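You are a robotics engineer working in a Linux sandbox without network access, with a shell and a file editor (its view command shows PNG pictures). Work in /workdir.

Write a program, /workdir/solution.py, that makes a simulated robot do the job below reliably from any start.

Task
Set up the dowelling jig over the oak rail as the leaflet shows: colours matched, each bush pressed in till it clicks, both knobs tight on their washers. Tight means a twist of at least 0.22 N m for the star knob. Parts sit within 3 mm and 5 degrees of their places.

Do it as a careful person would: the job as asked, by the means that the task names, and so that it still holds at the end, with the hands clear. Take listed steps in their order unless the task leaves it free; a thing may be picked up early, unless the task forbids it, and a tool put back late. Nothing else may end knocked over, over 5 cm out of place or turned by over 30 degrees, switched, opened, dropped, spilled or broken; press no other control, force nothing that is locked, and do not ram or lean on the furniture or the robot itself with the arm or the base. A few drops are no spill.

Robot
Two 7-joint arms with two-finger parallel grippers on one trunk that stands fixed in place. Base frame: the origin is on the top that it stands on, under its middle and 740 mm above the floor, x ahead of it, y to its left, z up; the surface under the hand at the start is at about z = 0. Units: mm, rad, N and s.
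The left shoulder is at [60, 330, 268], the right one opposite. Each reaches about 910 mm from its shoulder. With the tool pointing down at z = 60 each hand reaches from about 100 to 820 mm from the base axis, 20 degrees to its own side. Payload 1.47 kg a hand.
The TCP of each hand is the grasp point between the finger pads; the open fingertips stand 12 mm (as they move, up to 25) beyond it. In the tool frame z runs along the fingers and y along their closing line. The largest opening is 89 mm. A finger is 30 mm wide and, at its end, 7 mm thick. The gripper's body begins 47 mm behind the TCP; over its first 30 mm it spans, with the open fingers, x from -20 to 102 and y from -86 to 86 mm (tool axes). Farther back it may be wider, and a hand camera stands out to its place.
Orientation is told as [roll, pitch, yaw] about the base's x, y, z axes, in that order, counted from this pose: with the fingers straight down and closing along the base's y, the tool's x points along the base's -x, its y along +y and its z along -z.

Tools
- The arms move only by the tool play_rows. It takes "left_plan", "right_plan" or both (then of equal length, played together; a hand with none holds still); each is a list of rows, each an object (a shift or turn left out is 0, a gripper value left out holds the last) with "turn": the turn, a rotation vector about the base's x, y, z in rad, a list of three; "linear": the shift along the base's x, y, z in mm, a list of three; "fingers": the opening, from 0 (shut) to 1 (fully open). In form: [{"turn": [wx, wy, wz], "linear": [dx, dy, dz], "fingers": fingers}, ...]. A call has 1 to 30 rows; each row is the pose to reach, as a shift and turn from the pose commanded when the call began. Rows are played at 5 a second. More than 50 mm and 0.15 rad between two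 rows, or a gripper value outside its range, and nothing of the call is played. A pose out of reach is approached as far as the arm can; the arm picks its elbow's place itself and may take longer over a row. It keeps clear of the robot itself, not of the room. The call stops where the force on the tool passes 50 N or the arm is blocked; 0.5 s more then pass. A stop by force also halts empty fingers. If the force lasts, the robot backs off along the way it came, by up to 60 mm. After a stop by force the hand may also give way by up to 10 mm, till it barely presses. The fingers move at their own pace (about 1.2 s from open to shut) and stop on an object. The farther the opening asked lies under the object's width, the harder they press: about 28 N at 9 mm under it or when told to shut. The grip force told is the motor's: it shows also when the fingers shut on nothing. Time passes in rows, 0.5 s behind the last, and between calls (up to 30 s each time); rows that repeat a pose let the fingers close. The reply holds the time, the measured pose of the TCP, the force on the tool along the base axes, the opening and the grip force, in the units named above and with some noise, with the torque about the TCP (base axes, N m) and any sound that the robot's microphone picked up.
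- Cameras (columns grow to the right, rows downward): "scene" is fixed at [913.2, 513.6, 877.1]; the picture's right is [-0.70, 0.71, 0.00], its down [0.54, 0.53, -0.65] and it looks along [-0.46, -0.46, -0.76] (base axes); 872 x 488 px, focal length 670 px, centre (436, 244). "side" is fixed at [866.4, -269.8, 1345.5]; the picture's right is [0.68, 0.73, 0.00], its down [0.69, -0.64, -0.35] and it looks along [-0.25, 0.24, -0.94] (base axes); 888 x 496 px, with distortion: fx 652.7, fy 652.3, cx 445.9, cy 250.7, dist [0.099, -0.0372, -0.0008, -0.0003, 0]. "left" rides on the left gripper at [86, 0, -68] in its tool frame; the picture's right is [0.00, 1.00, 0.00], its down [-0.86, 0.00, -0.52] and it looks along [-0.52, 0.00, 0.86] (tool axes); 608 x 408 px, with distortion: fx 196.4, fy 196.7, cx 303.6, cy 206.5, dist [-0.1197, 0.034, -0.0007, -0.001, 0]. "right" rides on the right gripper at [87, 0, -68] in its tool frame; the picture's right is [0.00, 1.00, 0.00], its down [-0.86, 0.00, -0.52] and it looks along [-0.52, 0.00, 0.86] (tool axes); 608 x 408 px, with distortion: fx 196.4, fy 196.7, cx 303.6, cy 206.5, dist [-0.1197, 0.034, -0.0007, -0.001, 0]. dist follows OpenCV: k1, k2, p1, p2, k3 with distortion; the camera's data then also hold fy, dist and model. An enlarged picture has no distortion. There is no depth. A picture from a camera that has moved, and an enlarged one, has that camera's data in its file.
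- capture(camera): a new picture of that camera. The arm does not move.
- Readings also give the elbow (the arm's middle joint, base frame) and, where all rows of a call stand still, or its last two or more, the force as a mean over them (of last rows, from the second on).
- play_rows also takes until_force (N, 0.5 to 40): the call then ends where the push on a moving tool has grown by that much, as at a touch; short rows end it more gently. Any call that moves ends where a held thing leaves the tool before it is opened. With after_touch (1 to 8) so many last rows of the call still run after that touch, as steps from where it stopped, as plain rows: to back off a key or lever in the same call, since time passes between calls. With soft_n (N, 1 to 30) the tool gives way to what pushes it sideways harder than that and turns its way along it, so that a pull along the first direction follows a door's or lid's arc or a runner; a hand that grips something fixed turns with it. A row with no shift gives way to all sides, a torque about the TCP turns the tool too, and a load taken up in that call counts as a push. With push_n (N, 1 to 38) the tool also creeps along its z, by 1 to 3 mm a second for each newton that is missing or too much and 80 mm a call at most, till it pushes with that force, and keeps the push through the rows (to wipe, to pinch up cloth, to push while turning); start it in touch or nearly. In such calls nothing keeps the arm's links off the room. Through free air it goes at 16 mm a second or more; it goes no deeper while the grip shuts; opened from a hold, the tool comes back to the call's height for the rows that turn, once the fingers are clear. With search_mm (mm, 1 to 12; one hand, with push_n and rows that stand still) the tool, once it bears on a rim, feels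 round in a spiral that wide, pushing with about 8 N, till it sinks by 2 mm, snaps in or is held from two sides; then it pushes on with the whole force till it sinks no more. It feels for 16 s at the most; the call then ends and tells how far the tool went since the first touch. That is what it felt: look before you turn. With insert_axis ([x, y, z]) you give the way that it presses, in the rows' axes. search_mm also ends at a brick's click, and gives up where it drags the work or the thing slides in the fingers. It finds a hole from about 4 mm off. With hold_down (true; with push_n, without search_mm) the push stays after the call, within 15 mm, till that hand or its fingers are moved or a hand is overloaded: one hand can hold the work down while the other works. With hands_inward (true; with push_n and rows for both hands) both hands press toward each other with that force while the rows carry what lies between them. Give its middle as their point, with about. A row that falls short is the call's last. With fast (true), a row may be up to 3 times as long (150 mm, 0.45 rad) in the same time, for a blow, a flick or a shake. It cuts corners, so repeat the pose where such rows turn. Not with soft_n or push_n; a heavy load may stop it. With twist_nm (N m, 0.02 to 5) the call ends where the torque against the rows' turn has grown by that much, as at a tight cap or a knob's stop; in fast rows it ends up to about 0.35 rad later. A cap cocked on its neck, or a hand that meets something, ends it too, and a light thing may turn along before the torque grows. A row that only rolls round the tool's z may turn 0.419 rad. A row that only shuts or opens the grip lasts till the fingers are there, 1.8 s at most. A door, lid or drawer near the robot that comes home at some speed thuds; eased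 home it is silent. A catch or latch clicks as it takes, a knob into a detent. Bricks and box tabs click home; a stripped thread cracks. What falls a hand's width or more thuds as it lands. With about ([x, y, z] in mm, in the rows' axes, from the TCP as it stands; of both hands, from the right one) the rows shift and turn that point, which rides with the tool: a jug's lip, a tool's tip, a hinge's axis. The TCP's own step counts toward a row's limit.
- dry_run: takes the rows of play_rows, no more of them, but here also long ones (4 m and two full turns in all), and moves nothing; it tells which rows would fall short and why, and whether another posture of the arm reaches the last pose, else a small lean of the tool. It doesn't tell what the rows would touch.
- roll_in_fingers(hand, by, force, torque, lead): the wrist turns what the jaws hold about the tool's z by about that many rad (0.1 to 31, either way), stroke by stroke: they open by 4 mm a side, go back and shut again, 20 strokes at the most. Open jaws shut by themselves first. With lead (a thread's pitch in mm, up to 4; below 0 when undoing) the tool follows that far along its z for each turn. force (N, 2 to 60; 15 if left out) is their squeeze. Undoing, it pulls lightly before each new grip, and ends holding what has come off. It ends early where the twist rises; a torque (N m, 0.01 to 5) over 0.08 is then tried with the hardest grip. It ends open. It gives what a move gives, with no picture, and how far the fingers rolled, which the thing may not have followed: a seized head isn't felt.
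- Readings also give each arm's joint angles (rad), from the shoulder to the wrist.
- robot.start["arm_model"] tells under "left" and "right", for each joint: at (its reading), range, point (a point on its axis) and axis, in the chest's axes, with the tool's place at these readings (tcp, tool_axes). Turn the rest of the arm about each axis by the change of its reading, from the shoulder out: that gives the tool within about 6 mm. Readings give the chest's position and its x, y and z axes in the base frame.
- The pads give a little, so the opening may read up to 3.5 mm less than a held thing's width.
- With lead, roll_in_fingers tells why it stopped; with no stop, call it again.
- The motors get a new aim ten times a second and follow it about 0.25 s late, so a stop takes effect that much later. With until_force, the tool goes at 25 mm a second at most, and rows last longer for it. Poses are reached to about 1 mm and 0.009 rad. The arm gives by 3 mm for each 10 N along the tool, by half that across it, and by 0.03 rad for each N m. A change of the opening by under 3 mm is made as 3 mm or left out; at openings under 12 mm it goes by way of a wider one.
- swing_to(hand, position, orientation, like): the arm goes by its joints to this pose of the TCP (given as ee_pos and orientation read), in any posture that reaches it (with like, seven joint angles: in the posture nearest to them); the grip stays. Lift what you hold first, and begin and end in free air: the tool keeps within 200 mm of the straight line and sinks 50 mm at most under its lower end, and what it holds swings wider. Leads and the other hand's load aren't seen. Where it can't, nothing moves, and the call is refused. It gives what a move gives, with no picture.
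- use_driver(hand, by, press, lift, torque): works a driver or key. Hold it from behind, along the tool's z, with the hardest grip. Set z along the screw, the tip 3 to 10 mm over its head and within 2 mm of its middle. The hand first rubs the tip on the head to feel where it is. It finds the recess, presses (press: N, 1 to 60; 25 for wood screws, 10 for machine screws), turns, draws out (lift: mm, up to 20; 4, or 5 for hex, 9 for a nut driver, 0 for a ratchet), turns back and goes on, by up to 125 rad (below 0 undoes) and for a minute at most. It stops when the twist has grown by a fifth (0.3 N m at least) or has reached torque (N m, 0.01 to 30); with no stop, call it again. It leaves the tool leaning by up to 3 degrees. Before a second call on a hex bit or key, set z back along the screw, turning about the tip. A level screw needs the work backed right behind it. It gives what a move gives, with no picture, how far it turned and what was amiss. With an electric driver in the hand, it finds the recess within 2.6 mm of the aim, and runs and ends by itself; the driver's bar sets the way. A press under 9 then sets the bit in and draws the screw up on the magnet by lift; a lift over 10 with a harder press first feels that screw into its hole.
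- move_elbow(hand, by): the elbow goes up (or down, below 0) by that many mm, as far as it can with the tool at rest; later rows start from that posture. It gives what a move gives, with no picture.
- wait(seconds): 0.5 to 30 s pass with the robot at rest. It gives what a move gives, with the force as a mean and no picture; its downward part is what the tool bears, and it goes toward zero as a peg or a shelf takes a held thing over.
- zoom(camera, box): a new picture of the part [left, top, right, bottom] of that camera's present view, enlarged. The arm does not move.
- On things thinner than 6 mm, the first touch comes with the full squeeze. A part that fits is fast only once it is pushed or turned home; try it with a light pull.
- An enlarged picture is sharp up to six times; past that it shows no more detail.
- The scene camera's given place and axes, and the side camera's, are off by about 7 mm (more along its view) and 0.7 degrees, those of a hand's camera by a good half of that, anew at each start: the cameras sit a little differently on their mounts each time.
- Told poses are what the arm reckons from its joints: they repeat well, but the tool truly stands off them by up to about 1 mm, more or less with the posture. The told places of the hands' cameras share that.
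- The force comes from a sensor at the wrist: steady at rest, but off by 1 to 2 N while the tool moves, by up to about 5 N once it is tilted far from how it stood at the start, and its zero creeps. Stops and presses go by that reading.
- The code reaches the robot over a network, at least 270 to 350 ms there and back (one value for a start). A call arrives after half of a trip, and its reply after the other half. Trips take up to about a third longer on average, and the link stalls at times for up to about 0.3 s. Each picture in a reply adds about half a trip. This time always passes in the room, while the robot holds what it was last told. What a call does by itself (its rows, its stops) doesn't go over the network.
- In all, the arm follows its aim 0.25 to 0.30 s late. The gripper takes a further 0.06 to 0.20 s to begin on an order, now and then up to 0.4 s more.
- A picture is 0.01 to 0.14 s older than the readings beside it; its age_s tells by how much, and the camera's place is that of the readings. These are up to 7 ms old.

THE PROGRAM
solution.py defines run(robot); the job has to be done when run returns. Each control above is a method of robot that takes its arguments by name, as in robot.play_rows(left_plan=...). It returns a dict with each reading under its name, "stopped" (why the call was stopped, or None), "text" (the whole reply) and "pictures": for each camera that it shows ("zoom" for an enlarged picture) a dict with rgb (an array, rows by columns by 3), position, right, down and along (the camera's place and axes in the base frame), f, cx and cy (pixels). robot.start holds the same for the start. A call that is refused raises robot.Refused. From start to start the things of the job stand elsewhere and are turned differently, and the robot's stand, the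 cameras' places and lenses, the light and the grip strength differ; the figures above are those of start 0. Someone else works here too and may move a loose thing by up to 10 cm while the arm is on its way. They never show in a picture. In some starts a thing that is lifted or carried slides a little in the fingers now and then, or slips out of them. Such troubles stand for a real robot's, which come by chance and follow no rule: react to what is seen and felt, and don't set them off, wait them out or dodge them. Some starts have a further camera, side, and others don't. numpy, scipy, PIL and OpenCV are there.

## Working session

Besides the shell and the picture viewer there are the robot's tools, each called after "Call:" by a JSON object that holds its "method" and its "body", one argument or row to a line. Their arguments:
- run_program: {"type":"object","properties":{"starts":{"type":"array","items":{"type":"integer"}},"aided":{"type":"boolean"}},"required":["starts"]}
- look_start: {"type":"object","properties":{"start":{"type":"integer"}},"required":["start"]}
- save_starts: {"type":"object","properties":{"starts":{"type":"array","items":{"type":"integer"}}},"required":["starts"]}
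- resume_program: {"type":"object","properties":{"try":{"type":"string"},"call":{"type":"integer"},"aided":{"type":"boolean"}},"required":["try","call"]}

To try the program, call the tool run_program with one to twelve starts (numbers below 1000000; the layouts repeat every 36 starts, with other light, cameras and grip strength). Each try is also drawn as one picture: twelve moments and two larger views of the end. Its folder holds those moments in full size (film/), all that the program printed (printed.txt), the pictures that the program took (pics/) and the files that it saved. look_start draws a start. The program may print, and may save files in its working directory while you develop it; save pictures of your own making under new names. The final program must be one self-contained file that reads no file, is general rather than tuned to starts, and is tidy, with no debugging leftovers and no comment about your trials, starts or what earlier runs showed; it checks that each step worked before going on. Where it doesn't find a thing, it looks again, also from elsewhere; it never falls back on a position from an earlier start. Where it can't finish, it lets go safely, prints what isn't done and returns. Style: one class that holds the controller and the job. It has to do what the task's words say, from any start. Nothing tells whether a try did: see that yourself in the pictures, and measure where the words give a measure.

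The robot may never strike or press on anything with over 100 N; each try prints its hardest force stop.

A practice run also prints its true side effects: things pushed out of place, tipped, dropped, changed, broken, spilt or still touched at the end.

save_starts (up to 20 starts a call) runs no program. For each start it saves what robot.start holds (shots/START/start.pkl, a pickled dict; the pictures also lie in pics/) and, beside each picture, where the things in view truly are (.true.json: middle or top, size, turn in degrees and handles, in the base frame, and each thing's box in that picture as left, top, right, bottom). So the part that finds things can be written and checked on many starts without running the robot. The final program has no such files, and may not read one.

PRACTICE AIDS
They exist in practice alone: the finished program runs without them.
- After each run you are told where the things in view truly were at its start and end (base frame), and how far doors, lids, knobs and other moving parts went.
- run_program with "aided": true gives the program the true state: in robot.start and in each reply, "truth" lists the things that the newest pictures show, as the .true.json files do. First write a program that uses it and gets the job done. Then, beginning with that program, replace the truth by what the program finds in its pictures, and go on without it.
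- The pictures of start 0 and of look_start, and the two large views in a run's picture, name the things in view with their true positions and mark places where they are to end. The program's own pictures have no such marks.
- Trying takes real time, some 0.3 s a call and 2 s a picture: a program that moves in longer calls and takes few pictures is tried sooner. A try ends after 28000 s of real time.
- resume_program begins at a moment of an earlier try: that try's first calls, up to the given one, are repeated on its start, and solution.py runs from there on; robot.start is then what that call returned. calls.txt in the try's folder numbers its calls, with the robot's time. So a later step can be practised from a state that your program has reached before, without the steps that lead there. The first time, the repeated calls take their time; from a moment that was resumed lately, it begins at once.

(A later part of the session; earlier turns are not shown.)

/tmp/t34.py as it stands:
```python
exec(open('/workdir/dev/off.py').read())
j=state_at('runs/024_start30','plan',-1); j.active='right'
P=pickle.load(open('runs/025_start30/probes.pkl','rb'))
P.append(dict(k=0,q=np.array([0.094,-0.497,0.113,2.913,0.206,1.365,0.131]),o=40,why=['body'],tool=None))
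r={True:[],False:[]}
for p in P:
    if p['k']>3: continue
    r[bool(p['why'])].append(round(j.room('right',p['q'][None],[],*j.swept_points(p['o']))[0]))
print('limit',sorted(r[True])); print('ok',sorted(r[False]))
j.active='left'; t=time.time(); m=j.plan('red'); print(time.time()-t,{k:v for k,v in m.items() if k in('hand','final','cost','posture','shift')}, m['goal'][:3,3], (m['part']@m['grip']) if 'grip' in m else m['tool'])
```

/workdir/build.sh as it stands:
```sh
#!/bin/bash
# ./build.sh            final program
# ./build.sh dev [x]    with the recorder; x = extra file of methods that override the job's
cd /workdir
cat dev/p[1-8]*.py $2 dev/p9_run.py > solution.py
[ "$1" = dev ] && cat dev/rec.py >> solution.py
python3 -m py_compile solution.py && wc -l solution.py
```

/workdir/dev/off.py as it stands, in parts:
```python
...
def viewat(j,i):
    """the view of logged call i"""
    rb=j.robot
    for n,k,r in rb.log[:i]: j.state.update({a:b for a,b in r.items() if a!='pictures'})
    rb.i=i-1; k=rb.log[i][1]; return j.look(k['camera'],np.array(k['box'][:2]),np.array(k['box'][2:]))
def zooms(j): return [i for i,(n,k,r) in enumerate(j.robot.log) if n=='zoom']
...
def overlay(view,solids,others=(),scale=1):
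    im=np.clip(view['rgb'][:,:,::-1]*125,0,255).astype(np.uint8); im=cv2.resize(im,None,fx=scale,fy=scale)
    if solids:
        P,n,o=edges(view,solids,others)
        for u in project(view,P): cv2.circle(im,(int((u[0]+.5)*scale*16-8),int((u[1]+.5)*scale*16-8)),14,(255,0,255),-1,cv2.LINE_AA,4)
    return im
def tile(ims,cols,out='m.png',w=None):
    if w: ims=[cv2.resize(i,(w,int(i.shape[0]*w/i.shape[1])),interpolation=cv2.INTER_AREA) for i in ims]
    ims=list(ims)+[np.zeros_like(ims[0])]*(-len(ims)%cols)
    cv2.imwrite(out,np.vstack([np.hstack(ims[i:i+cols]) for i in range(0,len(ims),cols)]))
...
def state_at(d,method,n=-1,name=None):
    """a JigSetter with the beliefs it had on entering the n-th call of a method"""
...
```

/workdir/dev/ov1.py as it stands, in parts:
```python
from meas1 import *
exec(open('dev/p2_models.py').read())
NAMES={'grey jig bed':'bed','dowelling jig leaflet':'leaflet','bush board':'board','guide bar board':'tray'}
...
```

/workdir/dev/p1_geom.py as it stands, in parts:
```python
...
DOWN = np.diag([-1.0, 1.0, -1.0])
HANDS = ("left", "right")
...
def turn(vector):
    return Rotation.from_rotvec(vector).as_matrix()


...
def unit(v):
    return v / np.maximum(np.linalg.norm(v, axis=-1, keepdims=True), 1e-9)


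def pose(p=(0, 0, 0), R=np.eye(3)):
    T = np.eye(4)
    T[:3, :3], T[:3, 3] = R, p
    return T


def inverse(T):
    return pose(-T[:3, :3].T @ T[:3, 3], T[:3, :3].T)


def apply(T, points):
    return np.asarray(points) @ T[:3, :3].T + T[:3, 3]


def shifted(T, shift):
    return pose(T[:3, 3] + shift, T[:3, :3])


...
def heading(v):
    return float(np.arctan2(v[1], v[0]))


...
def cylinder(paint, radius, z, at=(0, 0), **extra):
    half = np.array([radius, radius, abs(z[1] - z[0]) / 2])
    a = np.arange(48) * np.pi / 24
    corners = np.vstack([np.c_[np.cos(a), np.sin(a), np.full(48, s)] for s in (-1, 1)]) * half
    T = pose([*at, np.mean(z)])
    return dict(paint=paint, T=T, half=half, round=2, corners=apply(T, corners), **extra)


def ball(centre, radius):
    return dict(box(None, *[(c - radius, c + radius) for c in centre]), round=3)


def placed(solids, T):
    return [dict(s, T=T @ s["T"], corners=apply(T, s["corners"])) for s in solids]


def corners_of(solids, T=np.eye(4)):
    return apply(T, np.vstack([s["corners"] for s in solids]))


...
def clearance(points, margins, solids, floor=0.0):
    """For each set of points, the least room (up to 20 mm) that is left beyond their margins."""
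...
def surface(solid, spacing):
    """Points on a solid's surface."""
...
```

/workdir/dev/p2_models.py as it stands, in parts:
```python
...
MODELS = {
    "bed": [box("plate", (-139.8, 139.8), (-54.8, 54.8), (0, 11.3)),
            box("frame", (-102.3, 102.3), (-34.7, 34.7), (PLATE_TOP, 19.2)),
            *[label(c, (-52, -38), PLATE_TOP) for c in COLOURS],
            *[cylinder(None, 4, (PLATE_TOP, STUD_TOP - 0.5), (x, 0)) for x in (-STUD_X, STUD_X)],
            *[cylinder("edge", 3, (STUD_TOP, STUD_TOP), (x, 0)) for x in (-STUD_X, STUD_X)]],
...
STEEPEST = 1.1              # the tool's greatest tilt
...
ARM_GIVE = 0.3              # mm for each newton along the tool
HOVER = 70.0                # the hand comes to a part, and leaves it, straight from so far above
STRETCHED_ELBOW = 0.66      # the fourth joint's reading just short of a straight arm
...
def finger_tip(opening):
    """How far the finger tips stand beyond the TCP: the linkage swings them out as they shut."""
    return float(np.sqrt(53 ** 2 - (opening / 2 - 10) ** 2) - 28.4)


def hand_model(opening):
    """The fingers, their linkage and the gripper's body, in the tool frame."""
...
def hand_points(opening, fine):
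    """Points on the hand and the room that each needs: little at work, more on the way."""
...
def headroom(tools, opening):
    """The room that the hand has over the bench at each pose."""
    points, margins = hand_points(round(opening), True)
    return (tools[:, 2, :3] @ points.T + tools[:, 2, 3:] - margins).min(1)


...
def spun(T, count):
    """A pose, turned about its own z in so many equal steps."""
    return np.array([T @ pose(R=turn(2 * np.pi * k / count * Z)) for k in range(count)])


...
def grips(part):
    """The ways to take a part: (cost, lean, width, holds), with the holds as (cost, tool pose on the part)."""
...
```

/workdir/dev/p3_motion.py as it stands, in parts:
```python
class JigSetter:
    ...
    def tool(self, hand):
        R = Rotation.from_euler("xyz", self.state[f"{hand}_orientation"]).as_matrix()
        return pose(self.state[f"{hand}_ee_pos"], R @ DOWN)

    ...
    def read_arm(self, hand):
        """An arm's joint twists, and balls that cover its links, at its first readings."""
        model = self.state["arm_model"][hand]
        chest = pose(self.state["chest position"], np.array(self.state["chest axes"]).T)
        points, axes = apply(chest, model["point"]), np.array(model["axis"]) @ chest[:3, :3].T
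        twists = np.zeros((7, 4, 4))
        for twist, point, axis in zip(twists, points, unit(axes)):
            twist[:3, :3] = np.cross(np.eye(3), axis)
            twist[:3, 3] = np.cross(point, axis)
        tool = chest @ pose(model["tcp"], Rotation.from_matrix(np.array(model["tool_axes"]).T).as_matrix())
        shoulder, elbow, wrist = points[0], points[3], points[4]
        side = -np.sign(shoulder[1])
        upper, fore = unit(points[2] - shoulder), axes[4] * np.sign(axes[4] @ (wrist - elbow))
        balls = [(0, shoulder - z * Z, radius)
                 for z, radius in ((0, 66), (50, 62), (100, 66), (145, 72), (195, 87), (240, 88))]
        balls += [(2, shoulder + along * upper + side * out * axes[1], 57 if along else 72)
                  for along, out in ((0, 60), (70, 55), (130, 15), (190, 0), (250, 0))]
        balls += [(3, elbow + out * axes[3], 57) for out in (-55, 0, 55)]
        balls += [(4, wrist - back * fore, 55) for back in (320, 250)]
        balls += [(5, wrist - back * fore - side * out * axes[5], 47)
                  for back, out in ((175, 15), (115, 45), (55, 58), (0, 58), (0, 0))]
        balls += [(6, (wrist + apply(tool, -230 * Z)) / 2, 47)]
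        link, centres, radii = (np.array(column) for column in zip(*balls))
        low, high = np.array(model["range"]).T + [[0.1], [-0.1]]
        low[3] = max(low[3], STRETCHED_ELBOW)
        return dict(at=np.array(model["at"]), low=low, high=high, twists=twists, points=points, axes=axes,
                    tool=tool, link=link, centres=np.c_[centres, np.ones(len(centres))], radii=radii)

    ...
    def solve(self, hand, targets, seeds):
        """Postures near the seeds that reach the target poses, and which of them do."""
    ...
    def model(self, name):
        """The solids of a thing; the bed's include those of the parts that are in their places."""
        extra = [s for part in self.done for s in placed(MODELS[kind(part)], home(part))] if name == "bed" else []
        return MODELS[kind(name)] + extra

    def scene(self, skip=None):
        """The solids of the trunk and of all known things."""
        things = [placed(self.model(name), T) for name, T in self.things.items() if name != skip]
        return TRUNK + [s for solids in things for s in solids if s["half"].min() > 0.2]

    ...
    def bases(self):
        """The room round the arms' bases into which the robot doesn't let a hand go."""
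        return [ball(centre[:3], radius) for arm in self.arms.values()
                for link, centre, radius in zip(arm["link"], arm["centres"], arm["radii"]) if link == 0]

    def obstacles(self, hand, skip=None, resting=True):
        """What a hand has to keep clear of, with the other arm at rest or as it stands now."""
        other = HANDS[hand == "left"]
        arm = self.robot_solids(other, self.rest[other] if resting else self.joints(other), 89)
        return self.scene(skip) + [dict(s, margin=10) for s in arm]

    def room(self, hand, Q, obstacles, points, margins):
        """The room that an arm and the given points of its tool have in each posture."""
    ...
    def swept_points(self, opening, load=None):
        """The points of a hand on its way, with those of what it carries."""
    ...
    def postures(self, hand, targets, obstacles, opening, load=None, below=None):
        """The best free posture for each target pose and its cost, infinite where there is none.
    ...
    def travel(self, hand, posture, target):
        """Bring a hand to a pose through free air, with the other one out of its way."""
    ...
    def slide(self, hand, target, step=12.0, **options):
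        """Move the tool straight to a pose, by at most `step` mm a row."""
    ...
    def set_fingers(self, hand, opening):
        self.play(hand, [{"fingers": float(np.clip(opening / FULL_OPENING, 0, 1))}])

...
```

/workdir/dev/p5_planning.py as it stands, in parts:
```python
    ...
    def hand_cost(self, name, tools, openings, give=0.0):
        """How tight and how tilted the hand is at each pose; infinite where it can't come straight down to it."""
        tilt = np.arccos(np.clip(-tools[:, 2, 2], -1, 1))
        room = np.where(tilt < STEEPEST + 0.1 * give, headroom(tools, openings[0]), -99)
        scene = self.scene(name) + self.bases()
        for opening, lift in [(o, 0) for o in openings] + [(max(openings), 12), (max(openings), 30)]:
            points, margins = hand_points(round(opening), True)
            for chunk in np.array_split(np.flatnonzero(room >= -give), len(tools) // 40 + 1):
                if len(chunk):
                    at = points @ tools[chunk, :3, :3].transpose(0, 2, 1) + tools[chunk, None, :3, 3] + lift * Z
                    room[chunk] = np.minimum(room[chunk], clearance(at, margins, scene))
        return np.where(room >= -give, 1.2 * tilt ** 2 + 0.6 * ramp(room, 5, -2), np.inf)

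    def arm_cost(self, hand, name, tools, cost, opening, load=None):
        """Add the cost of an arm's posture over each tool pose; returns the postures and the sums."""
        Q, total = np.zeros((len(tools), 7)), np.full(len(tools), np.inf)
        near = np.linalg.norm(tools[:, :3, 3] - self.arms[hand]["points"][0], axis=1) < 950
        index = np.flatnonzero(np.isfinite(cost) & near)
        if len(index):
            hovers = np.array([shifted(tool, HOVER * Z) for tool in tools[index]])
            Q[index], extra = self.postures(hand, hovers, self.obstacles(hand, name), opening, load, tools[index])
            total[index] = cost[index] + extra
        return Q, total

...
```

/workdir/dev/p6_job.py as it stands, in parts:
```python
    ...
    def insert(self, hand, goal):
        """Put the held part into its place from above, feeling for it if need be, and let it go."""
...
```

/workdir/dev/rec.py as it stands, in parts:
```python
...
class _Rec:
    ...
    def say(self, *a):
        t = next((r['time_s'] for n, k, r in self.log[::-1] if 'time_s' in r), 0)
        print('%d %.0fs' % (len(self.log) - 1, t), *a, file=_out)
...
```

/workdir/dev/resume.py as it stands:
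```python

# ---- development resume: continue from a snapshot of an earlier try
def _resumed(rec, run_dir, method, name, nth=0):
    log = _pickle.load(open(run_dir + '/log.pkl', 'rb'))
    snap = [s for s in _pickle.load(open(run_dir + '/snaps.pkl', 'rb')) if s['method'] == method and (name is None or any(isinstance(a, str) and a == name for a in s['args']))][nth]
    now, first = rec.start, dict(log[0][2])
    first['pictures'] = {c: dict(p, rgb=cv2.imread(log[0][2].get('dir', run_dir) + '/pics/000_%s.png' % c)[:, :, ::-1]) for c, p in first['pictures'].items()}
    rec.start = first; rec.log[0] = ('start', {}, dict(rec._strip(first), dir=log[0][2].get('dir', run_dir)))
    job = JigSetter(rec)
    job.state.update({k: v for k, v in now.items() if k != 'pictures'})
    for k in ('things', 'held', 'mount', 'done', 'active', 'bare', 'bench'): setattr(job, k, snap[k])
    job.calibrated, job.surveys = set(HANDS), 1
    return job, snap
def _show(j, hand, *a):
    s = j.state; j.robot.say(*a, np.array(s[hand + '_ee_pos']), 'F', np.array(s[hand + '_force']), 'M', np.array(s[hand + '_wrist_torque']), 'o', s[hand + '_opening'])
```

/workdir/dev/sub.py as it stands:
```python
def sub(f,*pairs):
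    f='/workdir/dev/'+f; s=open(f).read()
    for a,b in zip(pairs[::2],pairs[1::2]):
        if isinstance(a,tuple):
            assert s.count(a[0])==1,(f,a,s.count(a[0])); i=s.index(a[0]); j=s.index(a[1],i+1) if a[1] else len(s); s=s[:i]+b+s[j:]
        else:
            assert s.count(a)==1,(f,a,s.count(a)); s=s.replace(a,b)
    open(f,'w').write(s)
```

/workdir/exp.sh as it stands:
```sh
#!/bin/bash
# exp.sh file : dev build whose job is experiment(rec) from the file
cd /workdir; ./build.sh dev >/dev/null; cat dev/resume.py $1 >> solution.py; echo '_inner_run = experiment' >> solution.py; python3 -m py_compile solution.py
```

```bash
cd /workdir && cat > /tmp/t35.py <<'E'
exec(open('/workdir/dev/off.py').read())
j=state_at('runs/024_start30','plan',-1); j.active='left'
for n,T in j.things.items(): print(n,T[:3,3],T[:3,2],round(np.degrees(heading(T[:3,0]))))
ims=[]
for i in zooms(j)[-2:]:
    pass
v=viewat(j,125); ims.append(overlay(v,placed(MODELS['red'],j.things['red'])))
# top view of the model
im=np.full((500,600,3),255,np.uint8)
def uv(p): return np.c_[(-p[:,1]-150)*2.2,(340-p[:,0])*1.6*1.375].astype(np.int32)-[0,150]
for s in j.scene()+j.bases():
    if s['round']==3: cv2.circle(im,tuple(map(int,uv(s['T'][None,:3,3])[0])),int(s['half'][0]*2.2),(200,200,200),1)
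    else: cv2.polylines(im,[cv2.convexHull(uv(s['corners']))],True,(0,0,200) if s['paint']=='red' else (0,0,0),1)
a=cv2.resize(ims[0],(int(ims[0].shape[1]*500/ims[0].shape[0]),500)); cv2.imwrite('m.png',np.hstack([a,im]))
E
python3 /tmp/t35.py
```

```text
bed [194.68  37.33  -0.  ] [0. 0. 1.] -99
leaflet [496.98 115.66   2.29] [-0. -0.  1.] -89
board [ 250.47 -220.33    0.46] [-0. -0.  1.] -90
tray [254.9  364.92   0.65] [-0.  0.  1.] -89
yellow [ 247.01 -325.92   17.12] [-0.02 -0.    1.  ] 15
washer 1 [ 247.08 -175.57   19.16] [-0.01 -0.03  1.  ] 28
knob 1 [ 312.24 -234.91   30.81] [-0.   -0.01  1.  ] -15
knob 2 [ 308.32 -175.67   30.57] [-0.  0.  1.] 30
blue [ 171.65 -324.78   17.16] [-0.02 -0.    1.  ] -3
washer 2 [ 247.03 -265.94   19.8 ] [-0.02  0.02  1.  ] -6
red [ 144.21 -268.33   13.45] [-0.99  0.04 -0.13] -13
```

View /workdir/m.png

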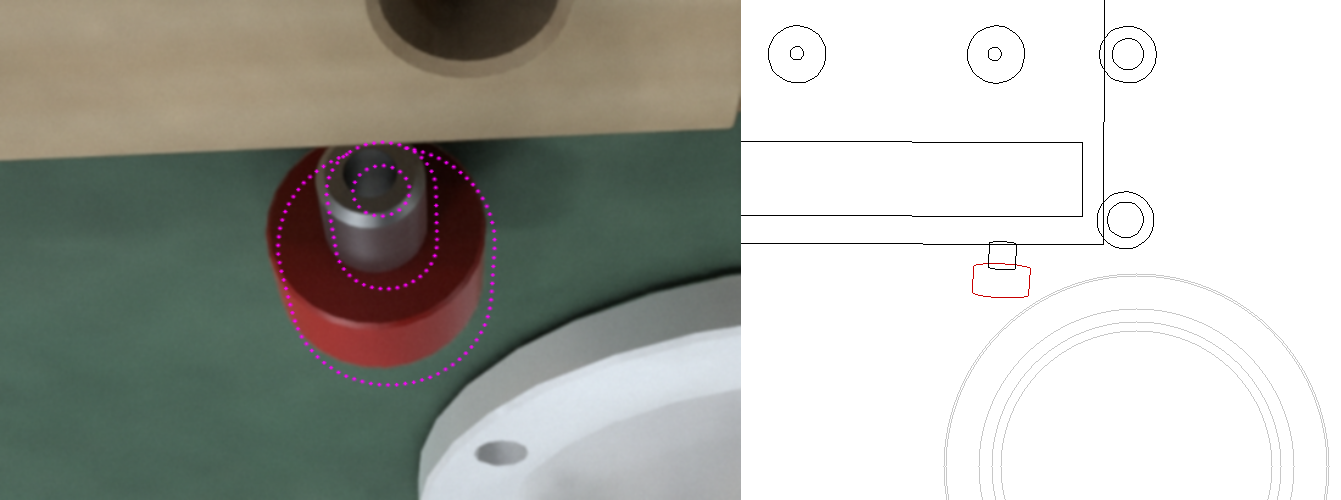

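```bash
cd /workdir && cat > dev/x6.py <<'E'
def experiment(rec):
    import re
    j, snap = _resumed(rec, '/workdir/runs/024_start30', 'plan', None, -1)
    j.active = 'right'
    j.slide('right', shifted(j.tool('right'), (60, 30, 90)))
    hand, out = 'left', []
    base = j.arms['right']['points'][0] * (1, 1, 0)
    first = True
    for kindof, lean, spin in (('tips', 0.7, 0), ('tips90', 0.7, np.pi / 2), ('upright', 0, 0), ('lean', 0.25, 0), ('lean90', 0.25, np.pi / 2)):
        for o in (0, 33):
            j.set_fingers(hand, o)
            for az in (1.3, 0.65, 0.1):
                way = turn(az * Z) @ X
                R = turn(az * Z) @ turn(lean * Y) @ turn(spin * Z) @ DOWN @ turn(np.pi * Z)
                T = pose(base + 220 * way + 130 * Z, R)
                Q, cost = j.postures(hand, T[None], j.obstacles(hand), o)
                if not np.isfinite(cost[0]):
                    rec.say('no posture', kindof, az); continue
                try: j.travel(hand, Q[0], T)
                except RuntimeError as e: rec.say('ERR', e); continue
                now = j.tool(hand)
                for z in (3, 15, 40, 70):
                    pts = np.vstack([surface(s, 4) for s in hand_model(o)])
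                    own = np.concatenate([np.full(len(surface(s, 4)), i % 4 if i < 8 else 4) for i, s in enumerate(hand_model(o))])
                    low = (pts @ now[:3, :3].T)[:, 2].min()
                    rs = np.linspace(165, 60, 30)
                    P = [base + r * way + (z - low) * Z for r in rs]
                    r = rec.dry_run(left_plan=[{'linear': (p - now[:3, 3]).tolist()} for p in P])
                    if first: rec.say(r['text'][:700]); first = False
                    m = re.search(r'row (\d+): ([^;]*); short by ([\d.]+)', r['text'])
                    if not m: rec.say(kindof, o, az, z, r['text'][:150]); continue
                    k = int(m.group(1)) - 1
                    at = apply(pose(P[k] + float(m.group(3)) * way, now[:3, :3]), pts)
                    rad = np.linalg.norm(at[:, :2] - base[:2], axis=1)
                    rec.say(kindof, 'o', o, 'az', az, 'z', z, 'row', k + 1, m.group(2)[-12:], m.group(3), ' '.join('%d:%.0f@%.0f' % (i, rad[own == i].min(), at[own == i][rad[own == i].argmin(), 2]) for i in range(5)))
E
./exp.sh dev/x6.py
```

```text
(no output)
```

Call:
{"method": "resume_program", "body": {
  "try": "runs/024_start30",
  "call": 125,
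  "aided": true
}}

```text
start 30: the program ran to its end; ended at 440 s after 164 calls; force stops 0; side effects: none; picture: runs/027_start30/film.png
truly, at the start (base frame, mm): grey jig bed middle [194.0, 38.0, 33.0], turned -99.0 degrees; oak rail middle [213.0, 423.0, 21.0], turned 81.0 degrees; guide bar middle [290.0, 365.0, 23.0], turned -89.0 degrees; thick washer middle [247.0, -175.0, 20.0], turned -90.0 degrees; thick washer middle [247.0, -265.0, 20.0], turned -90.0 degrees; red drill bush middle [150.0, -268.0, 14.0], turned -74.0 degrees; yellow drill bush middle [247.0, -325.0, 12.0], turned 68.0 degrees; blue drill bush middle [172.0, -324.0, 12.0], turned -30.0 degrees; star knob middle [308.0, -175.0, 24.0], turned -90.0 degrees; star knob middle [312.0, -234.0, 24.0], turned 105.0 degrees; dowelling jig leaflet middle [497.0, 116.0, 133.0], turned -89.0 degrees; bush board middle [250.0, -220.0, 11.0], turned -90.0 degrees
truly, at the end (base frame, mm): grey jig bed middle [194.0, 38.0, 33.0], turned -99.0 degrees; oak rail middle [194.0, 38.0, 24.0], turned -99.0 degrees; guide bar middle [194.0, 38.0, 42.0], turned -99.0 degrees; thick washer middle [247.0, -175.0, 20.0], turned -90.0 degrees; thick washer middle [247.0, -265.0, 20.0], turned -90.0 degrees; red drill bush middle [150.0, -268.0, 14.0], turned -74.0 degrees; yellow drill bush middle [247.0, -325.0, 12.0], turned 68.0 degrees; blue drill bush middle [172.0, -324.0, 12.0], turned -30.0 degrees; star knob middle [308.0, -175.0, 24.0], turned -90.0 degrees; star knob middle [312.0, -234.0, 24.0], turned 105.0 degrees; bush board middle [250.0, -220.0, 11.0], turned -90.0 degrees
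```

```bash
cd /workdir; grep -v route runs/027_start30/out.txt | cut -d' ' -f3- | head -1 | cut -c1-500; grep -v route runs/027_start30/out.txt | cut -d' ' -f3- | grep -E "^(tips|upr|lean|no|ERR)" | sed -e 's/ row [0-9]* / /' -e "s/robot's body/B/" | awk '$5!="0.1" || $1=="tips"' | grep -v " z 40 " | cut -c1-110 | head -80
```

```text
left hand would fall short: row 23, 24, 25, 26, 27, 28, 29, 30 (row 23: the arm would meet the robot's body; short by 4.0 mm and 0.0 rad; no clear posture reaches the last pose from here)
tips o 0 az 1.3 z 3 B 4.0 0:63@22 1:75@26 2:84@51 3:103@59 4:97@127
tips o 0 az 1.3 z 15 B 6.0 0:72@34 1:85@38 2:93@63 3:113@71 4:106@139
tips o 0 az 1.3 z 70 B 5.0 0:71@89 1:84@93 2:92@118 3:112@126 4:105@194
tips o 0 az 0.65 z 3 B 5.0 0:71@22 1:84@26 2:93@51 3:112@59 4:105@127
tips o 0 az 0.65 z 15 B 4.0 0:81@34 1:94@38 2:102@63 3:122@71 4:115@139
tips o 0 az 0.65 z 70 B 4.0 0:81@89 1:94@93 2:102@118 3:122@126 4:115@194
no posture tips 0.1
tips o 33 az 1.3 z 3 B 5.0 0:65@22 1:79@26 2:87@51 3:106@59 4:98@128
tips o 33 az 1.3 z 15 B 4.0 0:75@34 1:89@38 2:97@63 3:115@71 4:108@140
tips o 33 az 1.3 z 70 B 4.0 0:75@89 1:89@93 2:97@118 3:115@126 4:108@195
tips o 33 az 0.65 z 3 B 6.0 0:73@22 1:87@26 2:95@51 3:114@58 4:107@128
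tips o 33 az 0.65 z 15 B 5.0 0:83@34 1:97@38 2:105@63 3:124@70 4:117@140
tips o 33 az 0.65 z 70 B 5.0 0:83@89 1:97@93 2:105@118 3:124@125 4:117@195
no posture tips 0.1
tips90 o 0 az 1.3 z 3 B 4.0 0:65@13 1:67@25 2:75@51 3:63@85 4:76@95
tips90 o 0 az 1.3 z 15 B 6.0 0:70@25 1:72@37 2:81@63 3:69@97 4:82@107
tips90 o 0 az 1.3 z 70 B 6.0 0:70@80 1:72@92 2:81@118 3:69@152 4:82@162
tips90 o 0 az 0.65 z 3 B 3.0 0:74@13 1:77@25 2:85@51 3:73@85 4:86@95
tips90 o 0 az 0.65 z 15 B 5.0 0:80@25 1:82@37 2:91@63 3:79@97 4:92@107
tips90 o 0 az 0.65 z 70 B 5.0 0:80@80 1:82@92 2:91@118 3:79@152 4:92@162
no posture tips90 0.1
tips90 o 33 az 1.3 z 3 B 5.0 0:71@34 1:73@46 2:81@72 3:73@103 4:95@106
tips90 o 33 az 1.3 z 15 B 6.0 0:72@46 1:74@58 2:82@84 3:74@115 4:96@118
tips90 o 33 az 1.3 z 70 B 4.0 0:63@101 1:65@113 2:73@139 3:64@170 4:87@173
tips90 o 33 az 0.65 z 3 B 4.0 0:81@34 1:83@47 2:91@72 3:83@103 4:105@107
tips90 o 33 az 0.65 z 15 B 4.0 0:81@46 1:83@59 2:91@84 3:83@115 4:105@119
tips90 o 33 az 0.65 z 70 B 6.0 0:68@101 1:70@114 2:79@139 3:70@170 4:93@174
no posture tips90 0.1
upright o 0 az 1.3 z 3 he other arm 56.0 0:206@3 1:213@14 2:204@39 3:214@57 4:165@106
upright o 0 az 1.3 z 15 he other arm 50.0 0:200@15 1:207@26 2:198@51 3:208@69 4:159@118
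upright o 0 az 1.3 z 70 he other arm 33.0 0:183@70 1:190@81 2:181@106 3:191@124 4:142@173
upright o 0 az 0.65 z 3 he other arm 26.0 0:176@3 1:183@14 2:174@39 3:184@57 4:135@106
upright o 0 az 0.65 z 15 he other arm 24.0 0:174@15 1:181@26 2:172@51 3:182@69 4:133@118
upright o 0 az 0.65 z 70 he other arm 17.0 0:167@70 1:174@81 2:165@106 3:175@124 4:126@173
upright o 33 az 1.3 z 3 he other arm 55.0 0:206@39 1:213@48 2:204@73 3:214@103 4:164@146
upright o 33 az 1.3 z 15 he other arm 50.0 0:201@51 1:208@60 2:199@85 3:209@115 4:159@158
upright o 33 az 1.3 z 70 he other arm 32.0 0:183@106 1:191@115 2:181@140 3:191@170 4:141@213
upright o 33 az 0.65 z 3 he other arm 24.0 0:175@3 1:183@14 2:173@39 3:183@57 4:133@106
upright o 33 az 0.65 z 15 he other arm 22.0 0:173@15 1:181@26 2:171@51 3:181@69 4:131@118
upright o 33 az 0.65 z 70 he other arm 15.0 0:166@70 1:174@81 2:164@106 3:174@124 4:124@173
lean o 0 az 1.3 z 3 he other arm 5.0 0:85@10 1:94@19 2:91@46 3:105@61 4:70@120
lean o 0 az 1.3 z 15 he other arm 3.0 0:93@22 1:103@31 2:100@58 3:114@73 4:79@132
lean o 0 az 1.3 z 70 he other arm 6.0 0:111@77 1:121@86 2:118@113 3:132@128 4:96@187
lean o 0 az 0.65 z 3 he other arm 4.0 0:98@10 1:108@19 2:105@46 3:119@61 4:83@120
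lean o 0 az 0.65 z 15 he other arm 4.0 0:102@22 1:111@31 2:108@58 3:123@73 4:87@132
lean o 0 az 0.65 z 70 he other arm 6.0 0:125@77 1:135@86 2:132@113 3:146@128 4:111@187
lean o 33 az 1.3 z 3 he other arm 6.0 0:87@10 1:98@19 2:94@46 3:108@61 4:71@120
lean o 33 az 1.3 z 15 he other arm 4.0 0:96@22 1:106@31 2:103@58 3:117@73 4:80@132
lean o 33 az 1.3 z 70 he other arm 6.0 0:112@77 1:123@86 2:119@113 3:133@128 4:96@187
lean o 33 az 0.65 z 3 he other arm 5.0 0:100@10 1:111@19 2:107@46 3:121@61 4:85@121
lean o 33 az 0.65 z 15 he other arm 4.0 0:103@22 1:113@31 2:110@58 3:124@73 4:87@133
lean o 33 az 0.65 z 70 he other arm 4.0 0:128@77 1:138@86 2:135@113 3:149@128 4:113@188
lean90 o 0 az 1.3 z 3 B 5.0 0:99@7 1:95@19 2:92@46 3:66@71 4:73@86
lean90 o 0 az 1.3 z 15 he other arm 5.0 0:99@19 1:95@31 2:92@58 3:66@83 4:73@98
lean90 o 0 az 1.3 z 70 he other arm 5.0 0:117@74 1:113@86 2:110@113 3:84@138 4:91@153
lean90 o 0 az 0.65 z 3 he other arm 4.0 0:109@7 1:105@19 2:102@46 3:76@71 4:83@86
lean90 o 0 az 0.65 z 15 he other arm 4.0 0:109@19 1:105@31 2:102@58 3:76@83 4:83@98
lean90 o 0 az 0.65 z 70 he other arm 4.0 0:130@74 1:127@86 2:123@113 3:98@138 4:105@153
lean90 o 33 az 1.3 z 3 B 6.0 0:95@15 1:91@27 2:88@54 3:67@78 4:85@91
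lean90 o 33 az 1.3 z 15 he other arm 6.0 0:87@27 1:84@39 2:80@66 3:59@90 4:78@103
lean90 o 33 az 1.3 z 70 he other arm 4.0 0:103@82 1:100@94 2:97@121 3:75@145 4:94@158
lean90 o 33 az 0.65 z 3 B 5.0 0:104@15 1:101@27 2:98@54 3:76@78 4:95@91
lean90 o 33 az 0.65 z 15 he other arm 5.0 0:94@27 1:90@39 2:87@66 3:66@90 4:84@103
lean90 o 33 az 0.65 z 70 he other arm 5.0 0:115@82 1:112@94 2:108@121 3:87@145 4:106@158
```

```bash
cd /workdir && python3 - <<'E'
import sys; sys.path.insert(0,'dev')
from sub import sub
sub('p3_motion.py',
'''        balls = [(0, shoulder - z * Z, radius)
                 for z, radius in ((0, 66), (50, 62), (100, 66), (145, 72), (195, 87), (240, 88))]
''','''        balls = [(0, shoulder + ahead * X - below * Z, 65)
                 for ahead, below in ((0, 0), (0, 50), (5, 100), (6, 145), (19, 190), (19, 220), (19, 250))]
''',
'''        return self.scene(skip) + [dict(s, margin=10) for s in arm]
''','''        base = (self.arms[other]["link"] == 0).sum()
        return self.scene(skip) + [dict(s, margin=-8 if i < base else 10) for i, s in enumerate(arm)]
''')
sub('p5_planning.py','''        room = np.where(tilt < STEEPEST + 0.1 * give, headroom(tools, openings[0]), -99)
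        scene = self.scene(name) + self.bases()
''','''        room = np.where(tilt < STEEPEST + 0.1 * give, headroom(tools, openings[0]), -99)
        scene, bases = self.scene(name), self.bases()
''','''                    room[chunk] = np.minimum(room[chunk], clearance(at, margins, scene))
''','''                    room[chunk] = np.min([room[chunk], clearance(at, margins, scene),
                                          clearance(at, np.minimum(margins, 2), bases)], 0)
''')
E
cat >> /tmp/t34.py <<'E'
E
python3 /tmp/t34.py
```

```text
limit [-19, -17, -14, -13, -13, -12, -11, -11, -10, -9, -9, -7, -7, -6, -6, -6, -6, -6, -5, -5, -5, -5, -4, -4, -4, -2, -2, -1, 3]
ok [-16, -12, -8, -7, -6, -2, 1, 3, 3, 7, 9, 19, 20, 20, 20, 20, 20, 20, 20, 20]Traceback (most recent call last):
  File "/tmp/t34.py", line 10, in <module>
    j.active='left'; t=time.time(); m=j.plan('red'); print(time.time()-t,{k:v for k,v in m.items() if k in('hand','final','cost','posture','shift')}, m['goal'][:3,3], (m['part']@m['grip']) if 'grip' in m else m['tool'])
                                      ~~~~~~^^^^^^^
  File "all", line 1492, in plan
RuntimeError: the fingers can't get at the red
```

```bash
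cd /workdir && cat > /tmp/t36.py <<'E'
exec(open('/workdir/dev/off.py').read())
j=state_at('runs/024_start30','plan',-1); j.active='left'
name='red'; start=j.things[name]
starts=spun(start@pose(R=turn(heading(start[2,:2])*Z)),24)
best=[]
for cost,lean,width,holds in grips('red'):
    for hc,grip in holds:
        picks=starts@grip; tilt=np.arccos(-picks[:,2,2])
        for k in np.flatnonzero((tilt<1.1)&(headroom(picks,width)>0)):
            r=[99,99]
            for o,lift in((width,0),(width+7,0),(width+7,12),(width+7,30)):
                pts,m=hand_points(round(o),True); at=apply(picks[k],pts)[None]+lift*Z
                r=np.minimum(r,[clearance(at,m,j.scene(name))[0],clearance(at,np.minimum(m,2),j.bases())[0]])
            best.append((r.min(),r,np.degrees(lean),np.degrees(tilt[k]),picks[k],inverse(grip)[:3,3]))
best.sort(key=lambda b:-b[0])
for b in best[:14]:
    cs=[j.arm_cost(h,name,b[4][None],np.zeros(1),32.6,None)[1][0] for h in HANDS]
    print(b[1].round(1),'lean %.0f tilt %.0f'%b[2:4],'z',b[4][:3,2],'x',b[4][:3,0],b[5],np.round(cs,1))
E
python3 /tmp/t36.py
```

```text
[-1.  -1.2] lean 135 tilt 38 z [-0.61  0.03 -0.79] x [ 0.79 -0.03 -0.61] [-0.    0.   24.53] [inf inf]
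[-1.  -1.2] lean 135 tilt 38 z [-0.61  0.03 -0.79] x [-0.79  0.03  0.61] [ 0.    0.   24.53] [inf inf]
[-1.8 -1.3] lean 120 tilt 23 z [-0.39  0.02 -0.92] x [ 0.92 -0.04 -0.39] [-3.    0.   22.93] [inf inf]
[-2.  -1.8] lean 150 tilt 53 z [-0.8   0.03 -0.6 ] x [-0.6   0.03  0.8 ] [-6.    0.   24.53] [inf inf]
[ 0.  -2.1] lean 135 tilt 38 z [-0.61  0.03 -0.79] x [ 0.79 -0.03 -0.61] [-0.    0.   22.93] [inf inf]
[ 0.  -2.1] lean 135 tilt 38 z [-0.61  0.03 -0.79] x [-0.79  0.03  0.61] [ 0.    0.   22.93] [inf inf]
[-2.3 -1.7] lean 120 tilt 23 z [-0.39  0.02 -0.92] x [ 0.92 -0.04 -0.39] [-3.    0.   21.53] [inf inf]
[-2.3 -2.3] lean 120 tilt 23 z [-0.39  0.02 -0.92] x [ 0.92 -0.04 -0.39] [-3.    0.   19.03] [inf inf]
[-0.7 -2.8] lean 135 tilt 38 z [-0.61  0.03 -0.79] x [ 0.79 -0.03 -0.61] [ 0.    0.   21.53] [inf inf]
[-0.7 -2.8] lean 135 tilt 38 z [-0.61  0.03 -0.79] x [-0.79  0.03  0.61] [-0.    0.   21.53] [inf inf]
[-2.8 -2. ] lean 120 tilt 23 z [-0.39  0.02 -0.92] x [ 0.92 -0.04 -0.39] [-3.    0.   20.33] [inf inf]
[ 1.6 -2.9] lean 135 tilt 38 z [-0.61  0.03 -0.79] x [ 0.79 -0.03 -0.61] [ 3.    0.   24.53] [inf inf]
[ 1.6 -2.9] lean 135 tilt 38 z [-0.61  0.03 -0.79] x [-0.79  0.03  0.61] [-3.    0.   24.53] [inf inf]
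[-3.  -2.7] lean 150 tilt 53 z [-0.8   0.03 -0.6 ] x [-0.6   0.03  0.8 ] [-6.    0.   22.93] [inf inf]
```

```bash
cd /workdir && cat > /tmp/t37.py <<'E'
exec(open('/workdir/dev/off.py').read())
j=state_at('runs/024_start30','plan',-1); j.active='left'
name='red'; start=j.things[name]; model=j.model(name); corners=corners_of(model,start); centre=start[:3,3]
pts,m=hand_points(0,True); fingers=hand_model(0)[:2]+hand_model(0)[4:6]
res=[]
for az in range(75,181,15):
  way=turn(np.radians(az)*Z)@X; side=np.cross(Z,way)
  for aside in(0,-8,8,-14,14):
    for spin in (0,np.pi/2):
      for lean,laz in [(0,0)]+[(l,a) for l in(0.35,0.7) for a in(90,135,180,225,270)]:
        R=turn(np.cross(Z,turn(np.radians(laz)*Z)@way)*lean)@turn((heading(way)+np.pi/2+spin)*Z)@DOWN
        tip=corners_of(fingers,pose(R=R)); low=tip[tip[:,2]<tip[:,2].min()+14]
        for z in (3,12):
            p=centre+aside*side+(((corners-centre)@way).min()-4)*way
            mid=finger_tip(0)*R[:,2]
            p=p-(low@way).max()*way-(mid@side)*side; p[2]=z-tip[:,2].min()
            T=pose(p,R); r=[99,99]
            for d in (0*Z,12*Z,30*Z,22*way):
                at=apply(T,pts)[None]+d
                r=np.minimum(r,[clearance(at,m,j.scene(name))[0],clearance(at,np.minimum(m,2),j.bases())[0]])
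            res.append((r.min(),r,az,aside,spin,lean,laz,z,T))
res.sort(key=lambda b:-b[0])
n=0
for b in res:
    if b[0]<0 or n>30: break
    cs=[j.arm_cost(h,name,spun(b[-1],2),np.zeros(2),0,None)[1].min() for h in HANDS]
    if np.isfinite(cs).any(): n+=1; print(b[1].round(1),*np.round(b[2:8],2),np.round(cs,1))
E
python3 /tmp/t37.py
```

```text
(no output)
```

```bash
cd /workdir && cat >> /tmp/t37.py <<'E'
print(sum(b[0]>=0 for b in res),len(res))
for b in res[:16]:
    out=[]
    for h in HANDS:
        tools=spun(b[-1],2); hov=np.array([shifted(t,HOVER*Z) for t in tools]); obst=j.obstacles(h,name)
        seeds=[j.seeds(h,hov,s,r) for s,r in ((0,0),(1,0),(-1,0),(1,-2.6),(-1,2.6),(0.3,-2.6),(-0.3,2.6))]
        Q,ok=j.solve(h,np.tile(hov,(7,1,1)),np.vstack(seeds))
        E_,ok2=j.solve(h,np.tile(tools,(7,1,1)),Q); g=ok&ok2
        if g.any():
            p,mm=hand_points(0,False); body=p[:,2]<-45
            a=j.room(h,Q[g],obst,*j.swept_points(0)); c=j.room(h,E_[g],obst,p[body],mm[body]*0); k=np.minimum(a,c).argmax()
            out.append('%s %d %.0f %.0f'%(h,g.sum(),a[k],c[k]))
        else: out.append(h+' unreach')
    print(b[1].round(1),*np.round(b[2:8],2),out)
E
python3 /tmp/t37.py
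```

```text
0 1760
[ 0.2 -0.2] 90.0 -8.0 0.0 0.7 270.0 12.0 ['left 6 -10 18', 'right 4 -3 2']
[ 0.2 -0.2] 120.0 8.0 0.0 0.7 225.0 12.0 ['left unreach', 'right 5 -4 -0']
[-0.5 10.7] 180.0 -14.0 1.57 0.7 180.0 12.0 ['left 6 -7 -1', 'right 4 20 20']
[-0.5  9.7] 180.0 -8.0 1.57 0.7 180.0 12.0 ['left 6 -8 -1', 'right 4 19 20']
[ 0.2 -0.5] 105.0 0.0 0.0 0.7 225.0 12.0 ['left unreach', 'right 5 -5 20']
[-0.5  3.3] 180.0 0.0 1.57 0.7 180.0 12.0 ['left 6 -9 4', 'right 4 14 16']
[ 0.6 -0.6] 90.0 -8.0 0.0 0.7 225.0 12.0 ['left unreach', 'right 5 -5 11']
[-0.5 -0.9] 120.0 8.0 0.0 0.35 270.0 12.0 ['left 6 -58 5', 'right unreach']
[ 0.4 -1.2] 105.0 0.0 0.0 0.35 270.0 12.0 ['left 6 -55 -18', 'right unreach']
[-1.6 -1.3] 105.0 8.0 1.57 0.7 270.0 12.0 ['left 5 -13 16', 'right 6 -6 8']
[-1.8 -1.6] 165.0 0.0 1.57 0.7 180.0 12.0 ['left 6 -13 18', 'right 4 13 17']
[-1.7 -1.9] 135.0 14.0 0.0 0.7 225.0 12.0 ['left 6 -13 14', 'right 6 0 19']
[-2.1  2.9] 90.0 -14.0 0.0 0.35 270.0 12.0 ['left 6 -47 -14', 'right unreach']
[-2.4  2.9] 90.0 -8.0 1.57 0.7 270.0 12.0 ['left 5 -7 14', 'right 6 -3 10']
[-0.5 -2.7] 180.0 8.0 1.57 0.7 180.0 12.0 ['left 6 -9 10', 'right 4 9 12']
[ 0.8 -2.7] 90.0 -8.0 0.0 0.35 270.0 12.0 ['left 6 -52 -2', 'right unreach']
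```

```bash
cd /workdir && python3 - <<'E'
import sys; sys.path.insert(0,'dev')
from sub import sub
sub('p3_motion.py',
'''(6, 145), (19, 190), (19, 220), (19, 250))]''','''(6, 145), (19, 195), (19, 218))]''',
'''        """The room round the arms' bases into which the robot doesn't let a hand go."""
        return [ball(centre[:3], radius) for arm in self.arms.values()
                for link, centre, radius in zip(arm["link"], arm["centres"], arm["radii"]) if link == 0]
''','''        """The flanges of the arms' bases, and the room over them into which the robot doesn't let a hand go."""
        flanges = [cylinder(None, 74, (0, 12), arm["points"][0][:2]) for arm in self.arms.values()]
        return flanges + [ball(centre[:3], radius) for arm in self.arms.values()
                          for link, centre, radius in zip(arm["link"], arm["centres"], arm["radii"]) if link == 0]

    def over(self, tools, height=HOVER):
        """The poses from which a hand comes down to the given ones: straight, but aslant beside an arm's base."""
        tips = (tools[..., :3, 3] + 24 * tools[..., :3, 2]) * (1, 1, 0)
        back, raised = -tools[..., :3, 2] * (1, 1, 0), tools.copy()
        for arm in self.arms.values():
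            away = tips - arm["points"][0] * (1, 1, 0)
            beside = (np.linalg.norm(away, axis=-1) < 118) & ((back * unit(away)).sum(-1) > 0.25)
            raised[..., :3, 3] += 0.6 * height * unit(back) * beside[..., None]
        raised[..., 2, 3] += height
        return raised
''')
sub('p5_planning.py','''                    at = points @ tools[chunk, :3, :3].transpose(0, 2, 1) + tools[chunk, None, :3, 3] + lift * Z
''','''                    at = points @ tools[chunk, :3, :3].transpose(0, 2, 1) + self.over(tools[chunk], lift)[:, None, :3, 3]
''','''            hovers = np.array([shifted(tool, HOVER * Z) for tool in tools[index]])
            Q[index], extra = self.postures(hand, hovers, self.obstacles(hand, name), opening, load, tools[index])
''','''            Q[index], extra = self.postures(hand, self.over(tools[index]), self.obstacles(hand, name), opening, load,
                                            tools[index])
''','''where it can't come straight down to it''','''where it can't come down to it''')
E
grep -n "HOVER" dev/p[3-6]*.py | cut -c1-170
sed -i 's/at=apply(picks\[k\],pts)\[None\]+lift\*Z/at=apply(j.over(picks[k],lift),pts)[None]/' /tmp/t36.py; python3 /tmp/t36.py; python3 /tmp/t34.py
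```

```text
dev/p3_motion.py:179:    def over(self, tools, height=HOVER):
dev/p6_job.py:10:        self.slide(hand, shifted(self.tool(hand), HOVER * Z), 8)
dev/p6_job.py:14:        self.slide(hand, shifted(target, 0.5 * HOVER * Z), until_force=10)
dev/p6_job.py:30:        self.travel(hand, move["posture"], shifted(move["part"] @ grip, HOVER * Z))
dev/p6_job.py:49:        self.travel(hand, move["posture"], shifted(tool, HOVER * Z))
dev/p6_job.py:71:        self.travel(hand, Q[cost.argmin()], shifted(tools[cost.argmin()], HOVER * Z))
dev/p6_job.py:142:        self.travel(hand, Q[cost.argmin()], shifted(target, HOVER * Z))
dev/p6_job.py:159:        self.slide(hand, shifted(target, HOVER * Z), 8)
dev/p6_job.py:192:        self.travel(hand, posture, shifted(start, HOVER * Z))
[1.6 1.6] lean 135 tilt 38 z [-0.61  0.03 -0.79] x [ 0.79 -0.03 -0.61] [ 3.    0.   24.53] [0.7 1. ]
[1.6 1.6] lean 135 tilt 38 z [-0.61  0.03 -0.79] x [-0.79  0.03  0.61] [-3.    0.   24.53] [inf  2.]
[2.4 1.4] lean 135 tilt 38 z [-0.61  0.03 -0.79] x [ 0.79 -0.03 -0.61] [ 3.    0.   22.93] [0.7 1. ]
[2.4 1.4] lean 135 tilt 38 z [-0.61  0.03 -0.79] x [-0.79  0.03  0.61] [-3.    0.   22.93] [inf 2.1]
[1.7 1.2] lean 135 tilt 38 z [-0.61  0.03 -0.79] x [ 0.79 -0.03 -0.61] [ 3.    0.   21.53] [0.7 1. ]
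[1.7 1.2] lean 135 tilt 38 z [-0.61  0.03 -0.79] x [-0.79  0.03  0.61] [-3.    0.   21.53] [inf 2.1]
[1.3 1.1] lean 135 tilt 38 z [-0.61  0.03 -0.79] x [ 0.79 -0.03 -0.61] [ 3.    0.   20.33] [0.7 1. ]
[1.3 1.1] lean 135 tilt 38 z [-0.61  0.03 -0.79] x [-0.79  0.03  0.61] [-3.    0.   20.33] [inf 2.1]
[0.3 0.5] lean 135 tilt 38 z [-0.61  0.03 -0.79] x [-0.79  0.03  0.61] [-3.    0.   19.03] [inf 2.2]
[0.3 0.5] lean 135 tilt 38 z [-0.61  0.03 -0.79] x [ 0.79 -0.03 -0.61] [ 3.    0.   19.03] [0.8 1.1]
[0.2 0.4] lean 120 tilt 27 z [-0.4  -0.21 -0.89] x [-0.91  0.17  0.37] [-3.    0.   22.93] [inf 2.1]
[0.2 0.4] lean 120 tilt 27 z [-0.4  -0.21 -0.89] x [ 0.91 -0.17 -0.37] [ 3.    0.   22.93] [0.8 2. ]
[0.  1.7] lean 135 tilt 38 z [-0.61  0.03 -0.79] x [ 0.79 -0.03 -0.61] [-0.    0.   22.93] [0.7 1. ]
[0.  1.7] lean 135 tilt 38 z [-0.61  0.03 -0.79] x [-0.79  0.03  0.61] [ 0.    0.   22.93] [inf 2.1]
limit [-19, -17, -14, -13, -12, -11, -11, -11, -9, -9, -9, -7, -7, -7, -6, -6, -6, -5, -5, -5, -4, -4, -4, -4, -3, -2, -2, -1, 5]
ok [-15, -10, -8, -7, -6, -2, 1, 3, 4, 7, 9, 19, 20, 20, 20, 20, 20, 20, 20, 20]
7.485107183456421 {'hand': 'left', 'posture': array([1.2 , 0.51, 0.01, 1.77, 0.6 , 0.9 , 0.69]), 'cost': np.float64(3.5000391922850294), 'final': False} [324.     0.    16.45] [[   0.91   -0.07   -0.4   150.66]
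 [  -0.17   -0.96   -0.21 -263.08]
 [  -0.37    0.26   -0.89   35.02]
 [   0.      0.      0.      1.  ]]
```

```bash
cd /workdir && python3 - <<'E'
import sys; sys.path.insert(0,'dev')
from sub import sub
sub('p6_job.py',
'self.slide(hand, shifted(self.tool(hand), HOVER * Z), 8)','self.slide(hand, self.over(self.tool(hand)), 8)',
'shifted(target, 0.5 * HOVER * Z)','self.over(target, HOVER / 2)',
'shifted(move["part"] @ grip, HOVER * Z)','self.over(move["part"] @ grip)',
'shifted(tool, HOVER * Z)','self.over(tool)',
'shifted(tools[cost.argmin()], HOVER * Z)','self.over(tools[cost.argmin()])',
'Q[cost.argmin()], shifted(target, HOVER * Z))','Q[cost.argmin()], self.over(target))',
'self.slide(hand, shifted(target, HOVER * Z), 8)','self.slide(hand, self.over(target), 8)',
'shifted(start, HOVER * Z)','self.over(start)')
sub('p5_planning.py','''                    at = points @ tools[chunk, :3, :3].transpose(0, 2, 1) + self.over(tools[chunk], lift)[:, None, :3, 3]
''','''                    raised = self.over(tools[chunk], lift)
                    at = points @ raised[:, :3, :3].transpose(0, 2, 1) + raised[:, None, :3, 3]
''')
sub('p2_models.py','comes to a part, and leaves it, straight from so far above','comes to a part from so far above, and leaves it so far')
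E
./build.sh dev; awk 'length>120' dev/p*.py; (timeout 570 python3 dev/mc.py 1 9 18 15 30 26 27 28 29 > /tmp/mc_a.txt 2>&1 & timeout 570 python3 dev/mc.py 1 3 20 22 24 17 19 12 16 > /tmp/mc_b.txt 2>&1; wait); cat /tmp/mc_a.txt /tmp/mc_b.txt | cut -c1-170
```

```text
1945 solution.py
9 58s rail:Rh(4) yellow:R90(5)>R0(6)>Rh knob 2:Rh>stroke120 
18 74s rail:Lh(4) bar:Lh(4) yellow:L90>L0(4)>Lh knob 2:Lh>NOSTROKE 
15 52s rail:Lh(4) knob 2:Lh>stroke120 
30 54s rail:Lh(4) red:FAIL blue:Rh(6) knob 2:Rh>stroke120 ['tray']
26 68s yellow:R90(4)>R0(4)>Rh 
27 44s  
28 46s bar:Rh(4) 
29 46s rail:Lh(4) bar:Rh(4) ['tray']
3 43s knob 1:Rh>stroke120 
20 41s rail:Rh(4) ['tray']
22 67s yellow:R90(5)>R0(5)>Rh blue:R0(6)>Rh knob 2:Rh>stroke120 
24 92s red:R90(5)>R0(4)>Rh yellow:R90(4)>R0(4)>Rh knob 2:Rh>stroke120 
17 61s bar:PUSH>Rh(6) knob 2:R90(5)>Rh(4) 
19 54s rail:Lh(5) knob 2:R90(4)>Rh(5) ['tray']
12 48s rail:Rh(4) knob 2:Rh>stroke60 ['tray']
16 71s rail:Lh(4) yellow:R90(6)>R0(4)>Rh ['tray']
```

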